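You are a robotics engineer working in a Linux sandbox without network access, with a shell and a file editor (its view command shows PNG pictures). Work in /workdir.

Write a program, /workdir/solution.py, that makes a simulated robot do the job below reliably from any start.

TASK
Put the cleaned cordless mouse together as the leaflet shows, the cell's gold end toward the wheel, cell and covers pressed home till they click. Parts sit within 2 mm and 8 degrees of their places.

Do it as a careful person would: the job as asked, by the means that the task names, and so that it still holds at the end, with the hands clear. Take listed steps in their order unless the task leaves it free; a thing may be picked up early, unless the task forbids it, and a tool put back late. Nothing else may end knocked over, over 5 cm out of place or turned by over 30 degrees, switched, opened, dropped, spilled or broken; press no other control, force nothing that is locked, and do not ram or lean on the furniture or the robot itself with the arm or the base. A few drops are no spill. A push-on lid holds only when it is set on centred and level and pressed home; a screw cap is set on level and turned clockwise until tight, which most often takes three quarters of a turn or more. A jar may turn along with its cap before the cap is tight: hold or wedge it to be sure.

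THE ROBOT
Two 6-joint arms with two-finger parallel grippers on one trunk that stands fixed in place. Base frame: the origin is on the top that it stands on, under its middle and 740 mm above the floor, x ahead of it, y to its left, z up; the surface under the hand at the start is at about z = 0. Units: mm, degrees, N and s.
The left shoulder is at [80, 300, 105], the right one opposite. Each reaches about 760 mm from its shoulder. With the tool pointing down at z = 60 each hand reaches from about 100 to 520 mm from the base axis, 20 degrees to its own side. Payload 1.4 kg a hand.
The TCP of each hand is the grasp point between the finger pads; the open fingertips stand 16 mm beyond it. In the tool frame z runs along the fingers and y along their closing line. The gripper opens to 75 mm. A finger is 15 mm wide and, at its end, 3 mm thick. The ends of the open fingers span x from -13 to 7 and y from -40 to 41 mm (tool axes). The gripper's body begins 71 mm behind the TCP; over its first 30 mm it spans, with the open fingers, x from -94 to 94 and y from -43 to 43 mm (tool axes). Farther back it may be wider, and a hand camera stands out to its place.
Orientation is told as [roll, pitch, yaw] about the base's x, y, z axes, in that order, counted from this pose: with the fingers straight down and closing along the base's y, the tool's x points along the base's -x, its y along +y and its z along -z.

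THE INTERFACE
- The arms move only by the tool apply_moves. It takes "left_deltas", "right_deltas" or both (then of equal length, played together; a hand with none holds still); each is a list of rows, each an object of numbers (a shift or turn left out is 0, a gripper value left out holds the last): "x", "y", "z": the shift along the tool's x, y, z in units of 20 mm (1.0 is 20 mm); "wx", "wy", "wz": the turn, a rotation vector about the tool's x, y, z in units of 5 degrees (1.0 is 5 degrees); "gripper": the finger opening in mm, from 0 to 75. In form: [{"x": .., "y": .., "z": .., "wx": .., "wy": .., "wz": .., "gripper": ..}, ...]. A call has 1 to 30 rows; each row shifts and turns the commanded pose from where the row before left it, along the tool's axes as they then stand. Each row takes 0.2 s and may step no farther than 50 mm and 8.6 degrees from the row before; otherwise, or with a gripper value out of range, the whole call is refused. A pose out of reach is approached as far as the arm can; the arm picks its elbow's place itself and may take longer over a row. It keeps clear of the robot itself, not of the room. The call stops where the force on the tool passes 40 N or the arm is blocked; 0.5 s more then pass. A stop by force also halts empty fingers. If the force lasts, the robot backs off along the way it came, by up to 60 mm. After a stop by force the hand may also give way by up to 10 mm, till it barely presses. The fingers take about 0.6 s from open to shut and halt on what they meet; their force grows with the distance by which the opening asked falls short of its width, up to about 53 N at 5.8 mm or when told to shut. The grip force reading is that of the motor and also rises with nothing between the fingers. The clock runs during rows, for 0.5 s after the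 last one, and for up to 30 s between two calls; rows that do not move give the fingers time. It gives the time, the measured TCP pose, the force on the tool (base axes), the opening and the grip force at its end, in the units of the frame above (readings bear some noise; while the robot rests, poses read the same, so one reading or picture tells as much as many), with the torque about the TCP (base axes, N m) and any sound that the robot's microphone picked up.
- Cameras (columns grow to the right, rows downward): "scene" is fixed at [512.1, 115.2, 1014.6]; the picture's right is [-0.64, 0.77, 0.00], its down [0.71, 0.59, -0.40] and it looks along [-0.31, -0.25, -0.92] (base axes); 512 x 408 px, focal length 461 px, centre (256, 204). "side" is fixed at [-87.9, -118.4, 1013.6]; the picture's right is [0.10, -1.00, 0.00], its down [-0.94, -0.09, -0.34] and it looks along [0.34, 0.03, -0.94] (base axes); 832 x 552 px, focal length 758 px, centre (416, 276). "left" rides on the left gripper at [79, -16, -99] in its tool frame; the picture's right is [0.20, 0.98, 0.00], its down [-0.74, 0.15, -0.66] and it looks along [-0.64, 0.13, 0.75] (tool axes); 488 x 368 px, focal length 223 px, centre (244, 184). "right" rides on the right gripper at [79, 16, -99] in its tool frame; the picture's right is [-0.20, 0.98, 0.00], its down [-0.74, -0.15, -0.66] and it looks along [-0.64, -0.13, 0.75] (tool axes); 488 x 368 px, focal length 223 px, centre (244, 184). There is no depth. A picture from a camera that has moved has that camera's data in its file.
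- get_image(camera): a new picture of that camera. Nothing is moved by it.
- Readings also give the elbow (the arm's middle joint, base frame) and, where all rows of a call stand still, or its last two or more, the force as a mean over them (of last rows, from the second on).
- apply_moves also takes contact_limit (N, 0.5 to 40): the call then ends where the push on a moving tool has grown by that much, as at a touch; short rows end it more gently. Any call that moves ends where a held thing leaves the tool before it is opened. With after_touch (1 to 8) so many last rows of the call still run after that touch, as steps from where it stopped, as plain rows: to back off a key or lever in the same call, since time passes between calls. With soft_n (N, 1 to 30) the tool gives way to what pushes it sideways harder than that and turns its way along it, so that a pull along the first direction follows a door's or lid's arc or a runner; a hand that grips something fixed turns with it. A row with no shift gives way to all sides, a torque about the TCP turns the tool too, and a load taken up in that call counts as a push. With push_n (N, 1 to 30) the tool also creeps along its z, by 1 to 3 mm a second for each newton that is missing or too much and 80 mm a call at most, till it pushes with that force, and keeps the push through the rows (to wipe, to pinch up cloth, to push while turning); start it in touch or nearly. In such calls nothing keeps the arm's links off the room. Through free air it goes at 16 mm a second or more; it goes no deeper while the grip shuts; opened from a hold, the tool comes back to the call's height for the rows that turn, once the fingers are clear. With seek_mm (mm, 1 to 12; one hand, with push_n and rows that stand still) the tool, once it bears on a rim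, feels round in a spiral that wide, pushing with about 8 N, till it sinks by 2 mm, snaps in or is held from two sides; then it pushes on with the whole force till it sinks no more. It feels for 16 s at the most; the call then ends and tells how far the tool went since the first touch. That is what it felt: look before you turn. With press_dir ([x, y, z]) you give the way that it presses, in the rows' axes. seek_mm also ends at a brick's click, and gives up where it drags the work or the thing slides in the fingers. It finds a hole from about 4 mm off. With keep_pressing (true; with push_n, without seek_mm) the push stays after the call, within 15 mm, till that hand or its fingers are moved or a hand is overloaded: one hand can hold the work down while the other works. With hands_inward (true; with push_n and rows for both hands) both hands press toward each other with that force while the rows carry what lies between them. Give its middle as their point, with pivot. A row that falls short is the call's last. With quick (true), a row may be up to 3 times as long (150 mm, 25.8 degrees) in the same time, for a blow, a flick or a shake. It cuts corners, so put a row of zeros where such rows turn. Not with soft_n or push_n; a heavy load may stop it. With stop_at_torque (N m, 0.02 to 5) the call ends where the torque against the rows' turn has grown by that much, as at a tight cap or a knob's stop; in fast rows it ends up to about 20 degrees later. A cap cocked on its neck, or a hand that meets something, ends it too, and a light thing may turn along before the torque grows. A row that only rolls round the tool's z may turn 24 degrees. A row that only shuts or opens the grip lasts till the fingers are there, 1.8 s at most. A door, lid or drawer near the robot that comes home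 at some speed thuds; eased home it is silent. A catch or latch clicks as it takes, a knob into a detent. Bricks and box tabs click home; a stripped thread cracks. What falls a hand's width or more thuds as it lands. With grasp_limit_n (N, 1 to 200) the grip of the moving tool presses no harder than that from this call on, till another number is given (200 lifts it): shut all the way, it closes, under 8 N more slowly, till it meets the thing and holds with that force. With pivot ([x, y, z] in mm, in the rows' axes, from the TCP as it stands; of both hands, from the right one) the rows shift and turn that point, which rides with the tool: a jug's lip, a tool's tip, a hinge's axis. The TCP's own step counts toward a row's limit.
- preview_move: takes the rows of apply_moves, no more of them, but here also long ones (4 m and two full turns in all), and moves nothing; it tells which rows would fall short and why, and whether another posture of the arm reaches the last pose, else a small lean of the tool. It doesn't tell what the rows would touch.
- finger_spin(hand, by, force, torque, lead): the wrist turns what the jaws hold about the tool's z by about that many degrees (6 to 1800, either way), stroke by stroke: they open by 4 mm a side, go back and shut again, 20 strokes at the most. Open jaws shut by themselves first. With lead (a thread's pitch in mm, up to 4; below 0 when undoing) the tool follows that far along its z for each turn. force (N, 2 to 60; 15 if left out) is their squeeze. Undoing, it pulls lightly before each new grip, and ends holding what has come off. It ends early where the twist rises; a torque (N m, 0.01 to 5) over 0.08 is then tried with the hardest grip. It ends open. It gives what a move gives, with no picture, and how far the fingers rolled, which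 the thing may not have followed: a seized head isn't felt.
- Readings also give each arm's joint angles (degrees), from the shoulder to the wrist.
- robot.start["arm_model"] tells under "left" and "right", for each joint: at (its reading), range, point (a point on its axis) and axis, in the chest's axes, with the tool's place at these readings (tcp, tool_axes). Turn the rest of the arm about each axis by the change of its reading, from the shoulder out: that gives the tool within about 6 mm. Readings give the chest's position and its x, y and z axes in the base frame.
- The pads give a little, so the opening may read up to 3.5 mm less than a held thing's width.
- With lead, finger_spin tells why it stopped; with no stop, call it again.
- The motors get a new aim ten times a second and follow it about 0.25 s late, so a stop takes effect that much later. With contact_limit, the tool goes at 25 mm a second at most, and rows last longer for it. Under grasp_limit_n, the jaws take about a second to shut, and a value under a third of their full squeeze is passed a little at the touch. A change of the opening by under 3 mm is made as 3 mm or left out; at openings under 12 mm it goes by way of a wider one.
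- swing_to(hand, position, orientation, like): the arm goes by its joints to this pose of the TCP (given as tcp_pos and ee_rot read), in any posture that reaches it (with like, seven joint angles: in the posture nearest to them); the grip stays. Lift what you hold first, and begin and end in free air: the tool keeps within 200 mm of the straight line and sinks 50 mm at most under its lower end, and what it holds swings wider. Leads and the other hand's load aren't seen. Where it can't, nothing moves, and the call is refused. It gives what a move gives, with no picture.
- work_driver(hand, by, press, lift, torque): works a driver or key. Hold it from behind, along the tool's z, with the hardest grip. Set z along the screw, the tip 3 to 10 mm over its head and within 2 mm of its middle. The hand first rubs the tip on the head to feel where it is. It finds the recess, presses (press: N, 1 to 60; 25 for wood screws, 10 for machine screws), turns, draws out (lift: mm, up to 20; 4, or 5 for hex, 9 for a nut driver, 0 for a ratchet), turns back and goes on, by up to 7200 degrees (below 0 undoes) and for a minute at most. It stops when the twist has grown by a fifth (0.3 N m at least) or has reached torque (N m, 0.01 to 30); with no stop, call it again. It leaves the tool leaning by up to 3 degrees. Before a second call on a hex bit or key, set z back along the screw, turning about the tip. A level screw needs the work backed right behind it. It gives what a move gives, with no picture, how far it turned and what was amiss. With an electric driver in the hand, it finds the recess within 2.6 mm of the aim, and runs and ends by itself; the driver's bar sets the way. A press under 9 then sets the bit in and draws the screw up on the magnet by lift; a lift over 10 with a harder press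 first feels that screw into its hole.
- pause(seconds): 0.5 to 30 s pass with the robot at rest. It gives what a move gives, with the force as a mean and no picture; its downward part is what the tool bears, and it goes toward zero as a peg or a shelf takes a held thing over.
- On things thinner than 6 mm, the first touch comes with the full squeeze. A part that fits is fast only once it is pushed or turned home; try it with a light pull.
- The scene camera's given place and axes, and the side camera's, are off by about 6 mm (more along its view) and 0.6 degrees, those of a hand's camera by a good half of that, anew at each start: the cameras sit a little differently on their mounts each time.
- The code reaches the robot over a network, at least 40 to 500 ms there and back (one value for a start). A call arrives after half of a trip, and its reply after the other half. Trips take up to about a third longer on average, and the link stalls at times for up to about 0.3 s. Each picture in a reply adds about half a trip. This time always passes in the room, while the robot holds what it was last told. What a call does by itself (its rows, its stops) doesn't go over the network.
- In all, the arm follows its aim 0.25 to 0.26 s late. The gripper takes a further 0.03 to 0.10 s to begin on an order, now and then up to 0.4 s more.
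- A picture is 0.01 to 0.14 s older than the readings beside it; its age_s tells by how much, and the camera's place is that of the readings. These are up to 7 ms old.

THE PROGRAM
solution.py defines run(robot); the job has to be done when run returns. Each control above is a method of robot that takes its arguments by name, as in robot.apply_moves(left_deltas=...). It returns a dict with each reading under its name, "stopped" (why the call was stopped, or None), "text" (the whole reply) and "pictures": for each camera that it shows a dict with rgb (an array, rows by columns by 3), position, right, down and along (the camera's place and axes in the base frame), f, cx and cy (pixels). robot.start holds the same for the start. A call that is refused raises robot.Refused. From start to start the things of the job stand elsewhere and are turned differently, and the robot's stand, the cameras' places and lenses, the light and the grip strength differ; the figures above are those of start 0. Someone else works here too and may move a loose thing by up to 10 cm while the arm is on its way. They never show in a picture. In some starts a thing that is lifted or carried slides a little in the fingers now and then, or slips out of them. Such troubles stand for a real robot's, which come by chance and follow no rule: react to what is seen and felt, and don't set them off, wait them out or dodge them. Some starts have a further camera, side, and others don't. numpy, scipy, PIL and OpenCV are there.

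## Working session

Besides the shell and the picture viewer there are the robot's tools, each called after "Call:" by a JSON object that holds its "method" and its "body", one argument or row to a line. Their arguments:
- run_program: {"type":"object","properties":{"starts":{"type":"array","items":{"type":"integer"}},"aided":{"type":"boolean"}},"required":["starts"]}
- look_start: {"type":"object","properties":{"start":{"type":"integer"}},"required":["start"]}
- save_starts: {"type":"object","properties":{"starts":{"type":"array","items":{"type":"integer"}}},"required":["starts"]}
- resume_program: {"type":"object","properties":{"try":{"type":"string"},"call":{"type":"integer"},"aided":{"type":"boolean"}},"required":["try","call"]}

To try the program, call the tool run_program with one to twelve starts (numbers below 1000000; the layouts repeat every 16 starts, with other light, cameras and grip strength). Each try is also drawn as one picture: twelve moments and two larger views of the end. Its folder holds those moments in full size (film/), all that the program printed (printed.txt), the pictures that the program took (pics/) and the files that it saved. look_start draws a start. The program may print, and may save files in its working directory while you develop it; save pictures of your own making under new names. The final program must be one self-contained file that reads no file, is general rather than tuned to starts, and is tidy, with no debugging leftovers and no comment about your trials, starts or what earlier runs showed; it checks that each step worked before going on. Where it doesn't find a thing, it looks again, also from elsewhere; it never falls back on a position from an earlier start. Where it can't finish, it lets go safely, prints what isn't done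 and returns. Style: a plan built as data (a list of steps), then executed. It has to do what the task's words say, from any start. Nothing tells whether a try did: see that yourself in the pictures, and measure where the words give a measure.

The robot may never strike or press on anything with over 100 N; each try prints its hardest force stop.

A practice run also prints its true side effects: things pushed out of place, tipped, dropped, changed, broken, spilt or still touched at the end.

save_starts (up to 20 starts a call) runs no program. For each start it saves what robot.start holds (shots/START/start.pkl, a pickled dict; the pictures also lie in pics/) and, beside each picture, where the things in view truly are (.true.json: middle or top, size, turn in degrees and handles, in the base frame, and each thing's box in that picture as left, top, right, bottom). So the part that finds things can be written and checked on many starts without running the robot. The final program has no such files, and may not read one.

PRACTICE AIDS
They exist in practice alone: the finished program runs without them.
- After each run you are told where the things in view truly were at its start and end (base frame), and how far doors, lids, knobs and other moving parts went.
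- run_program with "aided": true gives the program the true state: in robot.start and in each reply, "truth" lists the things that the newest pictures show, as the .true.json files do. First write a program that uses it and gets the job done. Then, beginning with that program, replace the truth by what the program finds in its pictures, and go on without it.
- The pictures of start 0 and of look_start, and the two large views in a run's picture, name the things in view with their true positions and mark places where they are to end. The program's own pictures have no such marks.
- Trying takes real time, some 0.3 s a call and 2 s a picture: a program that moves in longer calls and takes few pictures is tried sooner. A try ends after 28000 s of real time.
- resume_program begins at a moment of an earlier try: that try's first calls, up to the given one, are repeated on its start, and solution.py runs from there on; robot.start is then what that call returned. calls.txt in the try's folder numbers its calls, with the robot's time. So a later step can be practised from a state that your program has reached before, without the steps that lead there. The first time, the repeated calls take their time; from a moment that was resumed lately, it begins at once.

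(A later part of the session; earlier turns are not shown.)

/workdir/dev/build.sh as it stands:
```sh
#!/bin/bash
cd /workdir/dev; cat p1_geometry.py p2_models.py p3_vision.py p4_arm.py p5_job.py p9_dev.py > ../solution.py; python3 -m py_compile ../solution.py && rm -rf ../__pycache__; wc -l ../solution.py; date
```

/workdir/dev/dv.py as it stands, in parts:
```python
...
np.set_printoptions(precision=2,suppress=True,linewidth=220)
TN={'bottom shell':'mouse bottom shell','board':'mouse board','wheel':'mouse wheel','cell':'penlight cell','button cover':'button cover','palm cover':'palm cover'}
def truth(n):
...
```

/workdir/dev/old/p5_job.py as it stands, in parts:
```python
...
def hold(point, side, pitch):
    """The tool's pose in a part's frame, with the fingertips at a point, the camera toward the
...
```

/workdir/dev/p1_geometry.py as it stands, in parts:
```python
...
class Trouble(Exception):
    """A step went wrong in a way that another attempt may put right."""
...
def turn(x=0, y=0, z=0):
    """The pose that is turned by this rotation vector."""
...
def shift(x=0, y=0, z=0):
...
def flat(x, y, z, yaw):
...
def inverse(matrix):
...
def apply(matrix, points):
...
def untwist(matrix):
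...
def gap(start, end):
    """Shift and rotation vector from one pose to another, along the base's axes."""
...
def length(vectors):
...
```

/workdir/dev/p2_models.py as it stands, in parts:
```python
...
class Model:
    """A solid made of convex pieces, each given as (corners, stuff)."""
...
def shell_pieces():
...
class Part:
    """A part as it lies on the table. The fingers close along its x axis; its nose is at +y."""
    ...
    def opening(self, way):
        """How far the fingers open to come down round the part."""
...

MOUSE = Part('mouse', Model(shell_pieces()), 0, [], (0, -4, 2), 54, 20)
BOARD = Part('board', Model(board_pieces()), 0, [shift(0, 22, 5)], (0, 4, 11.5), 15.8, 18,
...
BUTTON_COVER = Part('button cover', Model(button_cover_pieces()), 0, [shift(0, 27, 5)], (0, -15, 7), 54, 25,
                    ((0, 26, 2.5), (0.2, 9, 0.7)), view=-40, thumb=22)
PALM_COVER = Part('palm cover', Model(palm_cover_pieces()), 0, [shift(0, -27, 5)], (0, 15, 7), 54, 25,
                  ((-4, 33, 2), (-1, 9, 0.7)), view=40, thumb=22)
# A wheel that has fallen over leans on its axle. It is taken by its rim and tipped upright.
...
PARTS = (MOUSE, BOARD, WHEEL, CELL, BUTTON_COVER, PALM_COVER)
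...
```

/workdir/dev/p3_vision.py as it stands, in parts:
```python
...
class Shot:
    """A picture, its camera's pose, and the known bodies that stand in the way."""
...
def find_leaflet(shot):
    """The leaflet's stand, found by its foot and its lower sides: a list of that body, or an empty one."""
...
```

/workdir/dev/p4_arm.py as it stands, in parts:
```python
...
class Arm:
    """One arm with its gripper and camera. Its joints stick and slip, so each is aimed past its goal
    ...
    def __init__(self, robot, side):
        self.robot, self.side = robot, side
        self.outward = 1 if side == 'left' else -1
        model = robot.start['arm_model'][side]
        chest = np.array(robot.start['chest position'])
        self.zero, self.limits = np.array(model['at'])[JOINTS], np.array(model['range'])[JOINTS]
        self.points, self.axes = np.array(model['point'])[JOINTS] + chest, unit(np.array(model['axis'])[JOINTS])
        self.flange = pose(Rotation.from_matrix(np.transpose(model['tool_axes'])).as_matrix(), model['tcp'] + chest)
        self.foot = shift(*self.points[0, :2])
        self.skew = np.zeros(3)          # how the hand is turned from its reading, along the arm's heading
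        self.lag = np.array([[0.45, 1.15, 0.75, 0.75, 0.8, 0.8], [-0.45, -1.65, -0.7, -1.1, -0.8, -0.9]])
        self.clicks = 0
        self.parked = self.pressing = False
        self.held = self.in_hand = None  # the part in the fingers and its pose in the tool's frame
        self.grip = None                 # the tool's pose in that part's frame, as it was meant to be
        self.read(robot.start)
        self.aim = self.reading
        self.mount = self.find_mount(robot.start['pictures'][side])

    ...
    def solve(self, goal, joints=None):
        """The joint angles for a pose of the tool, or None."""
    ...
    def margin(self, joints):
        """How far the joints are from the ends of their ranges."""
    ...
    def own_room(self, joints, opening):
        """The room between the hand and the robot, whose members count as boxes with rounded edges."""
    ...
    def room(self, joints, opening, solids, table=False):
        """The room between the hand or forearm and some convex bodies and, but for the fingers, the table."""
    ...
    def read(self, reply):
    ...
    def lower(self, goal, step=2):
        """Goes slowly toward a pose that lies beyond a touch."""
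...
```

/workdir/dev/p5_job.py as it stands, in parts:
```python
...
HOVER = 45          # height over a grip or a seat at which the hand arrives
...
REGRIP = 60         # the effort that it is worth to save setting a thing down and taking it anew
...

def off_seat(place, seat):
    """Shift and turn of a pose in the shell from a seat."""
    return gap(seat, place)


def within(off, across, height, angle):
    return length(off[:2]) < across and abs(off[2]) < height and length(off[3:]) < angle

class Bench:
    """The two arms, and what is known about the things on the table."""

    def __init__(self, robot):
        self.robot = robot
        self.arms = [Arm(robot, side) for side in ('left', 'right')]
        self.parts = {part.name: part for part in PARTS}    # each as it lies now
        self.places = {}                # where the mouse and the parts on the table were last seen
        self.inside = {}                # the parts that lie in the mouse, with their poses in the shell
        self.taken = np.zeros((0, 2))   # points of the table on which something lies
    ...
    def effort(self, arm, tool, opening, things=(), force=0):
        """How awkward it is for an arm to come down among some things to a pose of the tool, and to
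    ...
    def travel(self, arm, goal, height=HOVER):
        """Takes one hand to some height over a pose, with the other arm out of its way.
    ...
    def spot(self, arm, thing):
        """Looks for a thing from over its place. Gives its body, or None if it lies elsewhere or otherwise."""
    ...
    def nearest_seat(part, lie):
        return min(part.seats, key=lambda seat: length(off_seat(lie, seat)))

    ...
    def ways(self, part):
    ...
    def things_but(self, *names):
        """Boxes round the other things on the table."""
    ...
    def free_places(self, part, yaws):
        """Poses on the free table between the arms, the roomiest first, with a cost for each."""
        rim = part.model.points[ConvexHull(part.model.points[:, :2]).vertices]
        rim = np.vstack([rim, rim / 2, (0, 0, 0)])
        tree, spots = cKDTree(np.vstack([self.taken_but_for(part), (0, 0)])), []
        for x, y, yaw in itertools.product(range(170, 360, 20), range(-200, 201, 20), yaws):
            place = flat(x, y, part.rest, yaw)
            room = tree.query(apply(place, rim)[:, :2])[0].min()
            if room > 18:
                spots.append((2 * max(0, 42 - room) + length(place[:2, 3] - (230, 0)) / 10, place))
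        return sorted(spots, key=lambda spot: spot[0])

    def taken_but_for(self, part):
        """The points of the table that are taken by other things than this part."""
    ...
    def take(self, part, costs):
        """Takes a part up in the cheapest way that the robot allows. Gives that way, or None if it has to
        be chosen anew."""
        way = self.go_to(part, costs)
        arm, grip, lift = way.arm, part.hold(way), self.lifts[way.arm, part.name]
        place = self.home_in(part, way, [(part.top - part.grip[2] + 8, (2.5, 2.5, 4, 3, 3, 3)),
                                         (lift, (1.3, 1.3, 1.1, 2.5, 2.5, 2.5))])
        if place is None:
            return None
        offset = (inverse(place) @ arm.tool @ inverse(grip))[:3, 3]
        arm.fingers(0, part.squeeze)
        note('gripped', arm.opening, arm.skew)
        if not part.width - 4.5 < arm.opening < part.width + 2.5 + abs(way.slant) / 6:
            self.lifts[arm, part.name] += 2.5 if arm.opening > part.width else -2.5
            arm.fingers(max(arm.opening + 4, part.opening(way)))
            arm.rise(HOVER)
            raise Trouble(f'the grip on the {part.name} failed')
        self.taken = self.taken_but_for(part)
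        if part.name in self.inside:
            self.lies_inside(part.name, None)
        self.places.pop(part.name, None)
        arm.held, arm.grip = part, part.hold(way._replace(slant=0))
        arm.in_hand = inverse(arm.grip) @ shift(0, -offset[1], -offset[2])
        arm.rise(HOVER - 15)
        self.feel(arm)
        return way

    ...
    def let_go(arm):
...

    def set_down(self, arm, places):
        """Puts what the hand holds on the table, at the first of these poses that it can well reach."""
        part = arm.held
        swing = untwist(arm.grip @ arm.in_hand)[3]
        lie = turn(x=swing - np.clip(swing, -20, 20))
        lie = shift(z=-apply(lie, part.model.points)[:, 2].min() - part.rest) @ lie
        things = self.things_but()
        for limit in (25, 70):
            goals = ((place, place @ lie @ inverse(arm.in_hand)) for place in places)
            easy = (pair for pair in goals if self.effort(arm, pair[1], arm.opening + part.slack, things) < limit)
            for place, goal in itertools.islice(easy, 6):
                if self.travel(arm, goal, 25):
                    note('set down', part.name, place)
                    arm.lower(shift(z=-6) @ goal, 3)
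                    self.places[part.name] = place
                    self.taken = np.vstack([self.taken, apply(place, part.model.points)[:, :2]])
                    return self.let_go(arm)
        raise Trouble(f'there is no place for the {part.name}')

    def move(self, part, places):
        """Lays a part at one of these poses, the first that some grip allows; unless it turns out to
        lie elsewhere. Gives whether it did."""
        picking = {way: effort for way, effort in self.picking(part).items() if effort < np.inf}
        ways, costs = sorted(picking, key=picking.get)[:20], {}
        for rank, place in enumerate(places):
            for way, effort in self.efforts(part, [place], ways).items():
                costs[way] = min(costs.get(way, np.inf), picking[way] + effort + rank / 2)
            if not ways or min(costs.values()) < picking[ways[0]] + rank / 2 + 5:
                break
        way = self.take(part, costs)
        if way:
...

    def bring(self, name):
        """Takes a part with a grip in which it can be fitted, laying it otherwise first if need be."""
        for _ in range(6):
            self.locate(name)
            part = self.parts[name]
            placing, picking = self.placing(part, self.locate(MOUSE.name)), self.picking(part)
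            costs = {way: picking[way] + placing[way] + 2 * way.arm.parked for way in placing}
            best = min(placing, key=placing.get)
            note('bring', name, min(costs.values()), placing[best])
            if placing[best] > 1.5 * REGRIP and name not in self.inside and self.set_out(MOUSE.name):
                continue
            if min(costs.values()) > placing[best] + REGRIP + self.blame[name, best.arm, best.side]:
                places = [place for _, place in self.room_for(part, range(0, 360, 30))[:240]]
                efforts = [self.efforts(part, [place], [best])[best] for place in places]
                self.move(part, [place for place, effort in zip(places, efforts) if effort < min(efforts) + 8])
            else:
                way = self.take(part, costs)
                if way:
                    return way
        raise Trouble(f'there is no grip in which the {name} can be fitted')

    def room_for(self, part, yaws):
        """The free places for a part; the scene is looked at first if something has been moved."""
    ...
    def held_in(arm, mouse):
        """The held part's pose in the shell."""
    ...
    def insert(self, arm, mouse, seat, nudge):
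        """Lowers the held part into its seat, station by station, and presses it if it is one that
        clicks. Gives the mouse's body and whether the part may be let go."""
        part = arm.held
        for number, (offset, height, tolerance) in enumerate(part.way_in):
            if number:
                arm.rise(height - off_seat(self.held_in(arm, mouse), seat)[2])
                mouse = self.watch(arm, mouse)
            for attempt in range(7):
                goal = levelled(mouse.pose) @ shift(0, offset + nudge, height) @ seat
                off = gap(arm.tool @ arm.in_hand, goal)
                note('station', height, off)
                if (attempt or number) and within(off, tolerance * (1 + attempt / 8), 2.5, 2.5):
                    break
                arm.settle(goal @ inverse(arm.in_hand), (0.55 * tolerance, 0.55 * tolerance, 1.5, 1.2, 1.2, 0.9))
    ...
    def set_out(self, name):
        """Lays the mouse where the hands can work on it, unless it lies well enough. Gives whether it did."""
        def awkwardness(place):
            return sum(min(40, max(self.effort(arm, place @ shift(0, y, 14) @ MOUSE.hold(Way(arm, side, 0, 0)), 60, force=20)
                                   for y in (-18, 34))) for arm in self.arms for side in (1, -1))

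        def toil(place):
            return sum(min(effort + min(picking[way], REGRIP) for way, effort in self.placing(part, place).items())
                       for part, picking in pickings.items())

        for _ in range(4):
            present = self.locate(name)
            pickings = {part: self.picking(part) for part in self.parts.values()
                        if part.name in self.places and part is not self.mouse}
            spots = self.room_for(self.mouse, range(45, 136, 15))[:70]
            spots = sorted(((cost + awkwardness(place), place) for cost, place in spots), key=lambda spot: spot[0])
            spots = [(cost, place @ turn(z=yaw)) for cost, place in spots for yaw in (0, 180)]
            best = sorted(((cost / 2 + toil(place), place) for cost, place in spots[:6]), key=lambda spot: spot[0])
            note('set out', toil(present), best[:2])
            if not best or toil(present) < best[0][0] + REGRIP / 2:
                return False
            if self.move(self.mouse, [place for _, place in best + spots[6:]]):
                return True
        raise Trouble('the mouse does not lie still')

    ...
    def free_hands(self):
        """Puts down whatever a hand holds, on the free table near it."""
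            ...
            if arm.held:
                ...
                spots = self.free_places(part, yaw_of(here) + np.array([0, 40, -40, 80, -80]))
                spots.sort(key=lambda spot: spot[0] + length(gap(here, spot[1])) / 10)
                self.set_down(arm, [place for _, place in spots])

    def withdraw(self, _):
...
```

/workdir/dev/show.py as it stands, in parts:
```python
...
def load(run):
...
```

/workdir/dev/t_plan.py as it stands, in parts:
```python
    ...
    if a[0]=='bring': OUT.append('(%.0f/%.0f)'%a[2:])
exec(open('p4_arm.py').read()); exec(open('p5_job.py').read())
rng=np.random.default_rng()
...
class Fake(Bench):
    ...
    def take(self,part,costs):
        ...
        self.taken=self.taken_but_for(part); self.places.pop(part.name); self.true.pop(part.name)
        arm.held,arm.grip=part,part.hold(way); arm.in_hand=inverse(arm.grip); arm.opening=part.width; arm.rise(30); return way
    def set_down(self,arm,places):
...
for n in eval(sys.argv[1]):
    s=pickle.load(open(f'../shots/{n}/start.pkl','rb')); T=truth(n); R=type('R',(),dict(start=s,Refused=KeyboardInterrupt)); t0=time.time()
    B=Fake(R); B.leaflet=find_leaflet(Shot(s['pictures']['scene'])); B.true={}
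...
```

```bash
cd /workdir/dev; cat dv.py; cat > t_x.py <<'EOF'
import sys
from dv import *
def note(*a,**k): pass
exec(open('p4_arm.py').read()); exec(open('p5_job.py').read())
Arm.find_mount=lambda s,p:np.eye(4)
n=int(sys.argv[1]); name=sys.argv[2]
s=pickle.load(open(f'../shots/{n}/start.pkl','rb')); T=truth(n); R=type('R',(),dict(start=s,Refused=KeyboardInterrupt))
B=Bench(R); B.leaflet=find_leaflet(Shot(s['pictures']['scene']))
for p in PARTS: t=T[TN[p.name.replace('mouse','bottom shell')]]; B.places[p.name]=flat(*t['centre'][:2],p.rest,t['yaw']); print(p.name,np.round(t['centre']),round(t['yaw']))
part=B.parts[name]; part.slants=(0,15,-15,25,-25,40,-40)
for way in B.ways(part):
    arm=way.arm; tool=B.places[name]@part.hold(way); low=arm.solve(tool)
    if arm.margin(low)<0: continue
    high=arm.solve(shift(z=HOVER)@tool,low)
    if high is None: continue
    op=part.opening(way)
    own=[arm.own_room(j,op) for j in (low,(low+high)/2,high)]
    if min(own)>-12: print(arm.side,way[1:],'op %.0f'%op,'margins %.0f %.0f'%(arm.margin(low),arm.margin(high)),'own',np.round(own),'table %.0f'%arm.room(low,op,B.leaflet,True),'things %.0f'%arm.room(low,op,B.things_but(name)),'eff %.0f'%B.effort(arm,tool,op,B.things_but(name)))
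EOF
export OMP_NUM_THREADS=1; python3 t_x.py 13 'button cover'; python3 t_x.py 10 cell
```

```text
"""dev helpers"""
import pickle,glob,json,time
exec(''.join(open(f'/workdir/dev/{n}.py').read() for n in('p1_geometry','p2_models','p3_vision')))
np.set_printoptions(precision=2,suppress=True,linewidth=220)
TN={'bottom shell':'mouse bottom shell','board':'mouse board','wheel':'mouse wheel','cell':'penlight cell','button cover':'button cover','palm cover':'palm cover'}
def truth(n):
    T={}
    for f in glob.glob(f'/workdir/shots/{n}/pics/*.true.json'):
        d=json.load(open(f)); d=d if isinstance(d,list) else d.get('things',d)
        for t in d:
            if t['centre'][1]<440: T[t['name']]=t
    return T
def draw(shot,bodies,size=None,out=400,at=None,g=0.6,text=''):
    X=apply(inverse(shot.camera),apply(bodies[0].pose,bodies[0].model.points.mean(0)) if at is None else at)
    size=size or np.ptp(bodies[0].model.points,axis=0).max()*1.7
    c=shot.pixels(X); k=out/(size*shot.focal/X[2]); M=np.array([[k,0,out/2-k*c[0]],[0,k,out/2-k*c[1]]])
    im=cv2.warpAffine((255*(shot.rgb/255)**g).astype(np.uint8),M,(out,out),flags=cv2.INTER_CUBIC)
    for b,col in zip(bodies,[(255,0,255),(255,255,0),(0,255,255)]*3):
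        for p in np.round(shot.edges(b,list(bodies)+shot.blockers,True)[1]*k+M[:,2]).astype(int):
            if 0<=p[0]<out-1 and 0<=p[1]<out-1: im[p[1]:p[1]+1+(k>4),p[0]:p[0]+1+(k>4)]=col
    cv2.putText(im,text,(3,14),0,.45,(0,0,0),3); cv2.putText(im,text,(3,14),0,.45,(255,255,255),1)
    return im
from mont import montage
mouse [255. -35.  10.] -25
board [ 341. -147.    8.] 43
wheel [348. 104.  12.] 159
cell [215. 322.   7.] -58
button cover [ 127. -182.   14.] -8
palm cover [ 291. -232.   15.] -136
left (1, -19, -40) op 75 margins 23 11 own [-6. -3. -2.] table 66 things 47 eff 51
left (1, -27, -25) op 75 margins 41 32 own [-8.  3. 12.] table 50 things 31 eff inf
left (1, -27, -40) op 75 margins 32 22 own [ 2. 10. 11.] table 50 things 31 eff 36
left (1, -34, -15) op 75 margins 57 48 own [-8.  3.  6.] table 35 things 17 eff inf
left (1, -34, -25) op 75 margins 51 42 own [-2.  8. 13.] table 35 things 16 eff 40
left (1, -34, -40) op 75 margins 40 30 own [ 8. 16. 22.] table 35 things 16 eff 29
left (-1, 19, -40) op 75 margins 2 2 own [5. 4. 5.] table 60 things 41 eff inf
left (-1, 27, -40) op 75 margins 4 4 own [21. 18. 20.] table 44 things 25 eff 36
left (-1, 34, -40) op 75 margins 4 4 own [24. 17. 20.] table 29 things 17 eff 36
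left (-1, 39, -40) op 75 margins 4 4 own [23. 17. 20.] table 19 things 17 eff 41
right (-1, 0, -40) op 75 margins 30 21 own [-5. -0.  9.] table 92 things 58 eff 42
right (-1, 10, -40) op 75 margins 29 17 own [ 3. 12. 17.] table 76 things 57 eff 32
right (-1, 19, 0) op 71 margins 25 14 own [-4. -5. -2.] table 60 things 41 eff 41
right (-1, 19, -15) op 75 margins 25 13 own [-2.  4.  5.] table 60 things 41 eff 39
right (-1, 19, -25) op 75 margins 25 13 own [ 3. 10. 12.] table 60 things 41 eff 32
right (-1, 19, -40) op 75 margins 25 13 own [16. 20. 21.] table 60 things 41 eff 17
right (-1, 27, 0) op 71 margins 21 10 own [ 2. -5. -3.] table 44 things 25 eff 48
right (-1, 27, -15) op 75 margins 21 10 own [10.  3.  5.] table 44 things 25 eff 38
right (-1, 27, -25) op 75 margins 21 10 own [15. 10. 11.] table 44 things 27 eff 31
right (-1, 27, -40) op 75 margins 21 10 own [24. 19. 20.] table 44 things 25 eff 19
right (-1, 34, 0) op 71 margins 18 7 own [ 2. -6. -3.] table 29 things 17 eff 54
right (-1, 34, -15) op 75 margins 17 7 own [9. 3. 5.] table 29 things 22 eff 46
right (-1, 34, -25) op 75 margins 17 7 own [15.  9. 11.] table 29 things 24 eff 38
right (-1, 34, -40) op 75 margins 18 7 own [24. 19. 20.] table 29 things 17 eff 26
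right (-1, 39, 0) op 71 margins 16 5 own [ 2. -6. -4.] table 19 things 16 eff 64
right (-1, 39, -15) op 75 margins 15 5 own [9. 2. 4.] table 19 things 21 eff 56
right (-1, 39, -25) op 75 margins 15 4 own [15.  9. 10.] table 19 things 23 eff 48
right (-1, 39, -40) op 75 margins 15 5 own [23. 19. 20.] table 19 things 17 eff 36
mouse [149. -34.  10.] -164
board [354. 133.   8.] 162
wheel [301.  23.  12.] 137
cell [139. 321.   7.] 174
button cover [ 81. 135.  14.] -135
palm cover [245. -75.  15.] -160
left (1, 0, -25) op 40 margins 23 15 own [ -7. -11. -10.] table 88 things 63 eff inf
left (1, 0, -40) op 48 margins 23 16 own [-9. -1. -2.] table 88 things 63 eff inf
left (1, 10, -15) op 36 margins 25 14 own [ -8. -12. -11.] table 72 things 76 eff inf
left (1, 10, -25) op 40 margins 26 14 own [-1. -1. -4.] table 72 things 76 eff 41
left (1, 10, -40) op 48 margins 27 15 own [-5.  3.  3.] table 72 things 76 eff 42
left (1, -10, -40) op 48 margins 20 16 own [-7. -5. -8.] table 78 things 49 eff inf
left (1, 19, -15) op 36 margins 26 13 own [-5. -3. -3.] table 56 things 88 eff 42
left (1, 19, -25) op 40 margins 26 13 own [1. 8. 1.] table 56 things 84 eff 36
left (1, 19, -40) op 48 margins 25 13 own [3. 8. 8.] table 56 things 84 eff 33
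left (1, 27, -15) op 36 margins 24 12 own [-6.  5.  1.] table 40 things 104 eff 46
left (1, 27, -25) op 40 margins 24 11 own [ 2. 11.  5.] table 40 things 100 eff 37
left (1, 27, -40) op 48 margins 23 11 own [ 7.  8. 10.] table 40 things 96 eff 32
left (1, 34, -15) op 36 margins 23 10 own [-7.  8.  4.] table 26 things 119 eff 51
left (1, 34, -25) op 40 margins 22 10 own [ 3. 11.  8.] table 26 things 116 eff 41
left (1, 34, -40) op 48 margins 21 9 own [ 9. 10. 11.] table 26 things 111 eff 35
left (1, 39, -15) op 36 margins 22 9 own [-7.  8.  7.] table 15 things 129 eff inf
left (1, 39, -25) op 40 margins 21 9 own [ 3. 11. 11.] table 15 things 127 eff 48
left (1, 39, -40) op 48 margins 20 8 own [12. 11. 11.] table 15 things 123 eff 40
left (-1, 34, 40) op 48 margins 24 11 own [-5. -6. -8.] table 26 things 73 eff inf
left (-1, 39, 40) op 48 margins 23 10 own [-3. -3. -5.] table 15 things 71 eff 55
```

```bash
cd /workdir/dev; python3 - <<'EOF'
import re
s=open('p2_models.py').read()
s=s.replace("MOUSE = Part('mouse', Model(shell_pieces()), 0, [], (0, -4, 2), 54, 20)","MOUSE = Part('mouse', Model(shell_pieces()), 0, [], (0, -4, 2), 54, 20, slants=(0, 20, -20))")
s=s.replace("view=-40, thumb=22)","view=-40, slants=(0, 22, -22), thumb=22)").replace("view=40, thumb=22)","view=40, slants=(0, 22, -22), thumb=22)")
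open('p2_models.py','w').write(s)

s=open('p5_job.py').read()
s=s.replace('''def off_seat(place, seat):
    """Shift and turn of a pose in the shell from a seat."""
    return gap(seat, place)


''','')
s=re.sub(r"off_seat\(lie, self\.nearest_seat\(part, lie\)\)","gap(self.nearest_seat(part, lie), lie)",s)
s=s.replace("off_seat(lie, seat)","gap(seat, lie)").replace("off_seat(self.held_in(arm, mouse), seat)","gap(seat, self.held_in(arm, mouse))")
assert 'off_seat' not in s
s=s.replace('''class Bench:
''','''def by_cost(options):
    """Pairs of a cost and an option, the cheapest first, without those that are out of the question."""
    return sorted((pair for pair in options if pair[0] < np.inf), key=lambda pair: pair[0])


def cheapest(options, extra, count=1):
    """Those few of the pairs of a cost and an option that are cheapest once an extra cost is added."""
    best = []
    for cost, option in by_cost(options):
        if len(best) == count and cost > best[-1][0] - 4:
            break
        best = by_cost(best + [(cost + extra(option), option)])[:count]
    return best


class Bench:
''',1)
s=s.replace('''        return sorted(spots, key=lambda spot: spot[0])

    def taken_but_for''','''        return by_cost(spots)

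    def taken_but_for''')
a=s.index("    def set_down(self"); b=s.index("    def bring(self")
s=s[:a]+'''    def set_down(self, arm, places):
        """Puts what the hand holds on the table, at one of these places, each given with its cost."""
        part, things = arm.held, self.things_but()
        swing = untwist(arm.grip @ arm.in_hand)[3]
        lie = turn(x=swing - np.clip(swing, -20, 20))
        hold = shift(z=-apply(lie, part.model.points)[:, 2].min() - part.rest) @ lie @ inverse(arm.in_hand)
        for _, place in cheapest(places, lambda at: self.effort(arm, at @ hold, arm.opening + part.slack, things), 6):
            if self.travel(arm, place @ hold, 25):
                note('set down', part.name, place)
                arm.lower(shift(z=-6) @ place @ hold, 3)
                self.places[part.name] = place
                self.taken = np.vstack([self.taken, apply(place, part.model.points)[:, :2]])
                return self.let_go(arm)
        raise Trouble(f'there is no place for the {part.name}')

    def move(self, part, places):
        """Lays a part at one of these places, each given with its cost, unless it turns out not to lie
        where it was seen. Gives whether it did."""
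        def laying(way):
            square = way._replace(slant=0)
            best = cheapest(places, lambda place: self.efforts(part, [place], [square])[square])
            return best[0][0] - places[0][0] if best else np.inf

        picking = by_cost((effort, way) for way, effort in self.picking(part).items())
        way = self.take(part, {way: cost for cost, way in cheapest(picking[:20], laying, 5)})
        if way:
            self.set_down(way.arm, places)
        return way is not None

'''+s[b:]
s=s.replace('''                places = [place for _, place in self.room_for(part, range(0, 360, 30))[:240]]
                efforts = [self.efforts(part, [place], [best])[best] for place in places]
                self.move(part, [place for place, effort in zip(places, efforts) if effort < min(efforts) + 8])
''','''                self.move(part, by_cost((cost + 2 * min(self.efforts(part, [place], [best])[best], REGRIP), place)
                                        for cost, place in self.room_for(part, range(0, 360, 30))[:240]))
''')
s=s.replace('''            spots = sorted(((cost + awkwardness(place), place) for cost, place in spots), key=lambda spot: spot[0])
            spots = [(cost, place @ turn(z=yaw)) for cost, place in spots for yaw in (0, 180)]
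            best = sorted(((cost / 2 + toil(place), place) for cost, place in spots[:6]), key=lambda spot: spot[0])
            note('set out', toil(present), best[:2])
            if not best or toil(present) < best[0][0] + REGRIP / 2:
                return False
            if self.move(self.mouse, [place for _, place in best + spots[6:]]):
                return True
''','''            spots = by_cost(((cost + awkwardness(place)) / 2, place) for cost, place in spots)
            spots = [(cost, place @ turn(z=yaw)) for cost, place in spots for yaw in (0, 180)]
            best = by_cost((cost + toil(place), place) for cost, place in spots[:6])
            note('set out', toil(present), best[:2])
            if not best or toil(present) < best[0][0] + REGRIP / 2:
                return False
            if self.move(self.mouse, best + [(cost + best[-1][0], place) for cost, place in spots[6:]]):
                return True
''')
s=s.replace('''                spots.sort(key=lambda spot: spot[0] + length(gap(here, spot[1])) / 10)
                self.set_down(arm, [place for _, place in spots])
''','''                self.set_down(arm, [(cost + length(gap(here, place)) / 10, place) for cost, place in spots])
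''')
s=s.replace("arm.held, arm.grip = part, part.hold(way._replace(slant=0))","arm.held, arm.grip = part, part.hold(way._replace(slant=0))")
open('p5_job.py','w').write(s)
EOF
sed -i 's/arm.held,arm.grip=part,part.hold(way);/arm.held,arm.grip=part,part.hold(way._replace(slant=0));/' t_plan.py
export OMP_NUM_THREADS=1; (python3 t_plan.py '[0,1,2,3,4,37,6,7]' > /tmp/a.txt 2>&1 &  python3 t_plan.py '[8,9,10,11,12,13,14,15]' > /tmp/b.txt 2>&1; wait); cat /tmp/a.txt /tmp/b.txt
```

```text
0 mou:l-1/0/0=0 DOWN<170 120 135> (inf/6) boa:r-1/19/-18=36 DOWN<170 20 -90> (11/6) boa:l-1/10/0=11 (31/0) whe:r-1/0/0=31 (39/0) cel:l-1/0/0=39 (60/0) but:r+1/0/0=60 (21/5) pal:r+1/-10/0=21 14s
1 mou:l+1/0/0=6 DOWN<190 40 -90> (3/0) boa:l-1/10/0=3 (14/0) whe:l-1/0/0=14 (12/6) cel:l-1/19/0=12 (3/0) but:r-1/0/0=3 (28/14) pal:r+1/0/0=28 11s
2 mou:r-1/0/0=0 DOWN<210 -60 -60> (5/0) boa:l-1/10/0=5 (3/0) whe:l+1/10/0=3 (68/6) cel:l+1/0/-20=47 DOWN<170 40 -90> (12/6) cel:l-1/19/0=12 (2/0) but:r-1/0/0=2 (88/0) pal:r-1/0/-22=29 DOWN<170 40 30> (2/0) pal:l+1/0/0=2 17s
3 mou:l-1/0/0=0 DOWN<270 0 -120> (5/0) boa:r-1/10/0=5 (3/0) whe:r+1/10/0=3 (44/0) cel:r+1/10/0=44 (0/0) but:r-1/0/0=0 (0/0) pal:r+1/0/0=0 11s
4 (inf/6) boa:l+1/34/0=54 DOWN<170 -180 120> (11/6) boa:r+1/10/0=11 (5/1) whe:r+1/10/0=5 (34/16) cel:l-1/0/0=34 (21/7) but:l-1/-10/0=21 (inf/0) pal:r-1/0/0=2 DOWN<190 80 60> (0/0) pal:r+1/0/0=0 15s
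37 mou:r+1/0/0=0 DOWN<270 -60 105> (6/0) boa:l-1/10/0=6 (9/0) whe:r-1/10/0=9 (31/7) cel:l+1/0/0=31 (1/0) but:l-1/0/0=1 (5/0) pal:l+1/0/0=5 10s
6 mou:l+1/10/0=12 DOWN<210 0 -90> (39/2) boa:r-1/-10/0=39 (8/5) whe:r-1/10/0=8 (17/8) cel:l-1/19/0=17 (10/0) but:l-1/0/0=10 (42/5) pal:r-1/0/0=42 11s
7 mou:r+1/0/0=0 DOWN<250 -100 120> (28/6) boa:l-1/10/0=28 (6/0) whe:r+1/10/0=6 (18/8) cel:r+1/10/0=18 (31/11) but:l-1/0/0=31 (11/0) pal:r+1/0/0=11 9s
8 mou:r+1/0/0=0 DOWN<210 -20 90> (45/0) boa:l+1/-10/0=45 (7/0) whe:r+1/10/0=7 (20/6) cel:l+1/10/0=20 (38/2) but:l-1/10/0=58 (2/0) pal:r+1/0/0=2 11s
9 mou:r+1/-10/0=5 DOWN<210 -20 90> (12/0) boa:l-1/10/0=12 (3/0) whe:l+1/10/0=3 (12/6) cel:l-1/19/0=12 (20/2) but:l-1/0/0=20 (19/0) pal:l+1/0/0=19 12s
10 mou:l-1/0/0=0 DOWN<210 60 105> (3/0) boa:l-1/10/0=3 (3/0) whe:l+1/10/0=3 (inf/0) cel:l+1/19/-40=71 DOWN<310 20 150> (6/0) cel:l+1/19/0=6 (20/0) but:l-1/0/0=20 (3/0) pal:r+1/0/0=3 14s
11 (inf/0) boa:r-1/27/18=74 DOWN<170 60 -120> (3/0) boa:r-1/10/0=3 (3/0) whe:r-1/10/0=3 (30/6) cel:l-1/10/0=30 (2/0) but:r-1/0/0=2 (69/13) pal:r-1/0/0=69 13s
12 mou:l-1/0/0=2 DOWN<210 20 -90> (3/0) boa:l-1/10/0=3 (6/2) whe:l+1/10/0=6 (44/6) cel:l-1/19/0=44 (0/0) but:l-1/0/0=0 (32/2) pal:r+1/0/0=32 12s
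13 mou:l+1/0/0=1 DOWN<210 -20 90> (5/0) boa:r-1/10/0=5 (5/0) whe:l+1/10/0=5 (12/6) cel:l-1/19/0=12 (inf/2) but:r-1/19/-22=62 DOWN<310 60 -150> (4/2) but:l-1/0/0=4 (14/0) pal:r+1/0/0=14 14s
14 mou:l-1/0/-20=32 DOWN<190 40 -135> (19/0) boa:r-1/10/0=19 (15/0) whe:l-1/0/0=15 (30/6) cel:r+1/10/0=30 (1/0) but:r-1/0/0=1 (4/4) pal:r+1/0/0=4 10s
15 mou:l-1/-27/0=58 DOWN<170 120 135> (45/6) boa:r+1/0/0=45 (5/0) whe:l-1/10/0=5 (inf/0) cel:r-1/0/0=0 DOWN<230 -120 -90> (10/0) cel:l+1/19/0=10 (53/0) but:l+1/0/0=53 (23/5) pal:r+1/-10/0=23 14s
```

```bash
cd /workdir/dev; ./build.sh
```

```text
1712 ../solution.py
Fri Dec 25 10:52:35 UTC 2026
```

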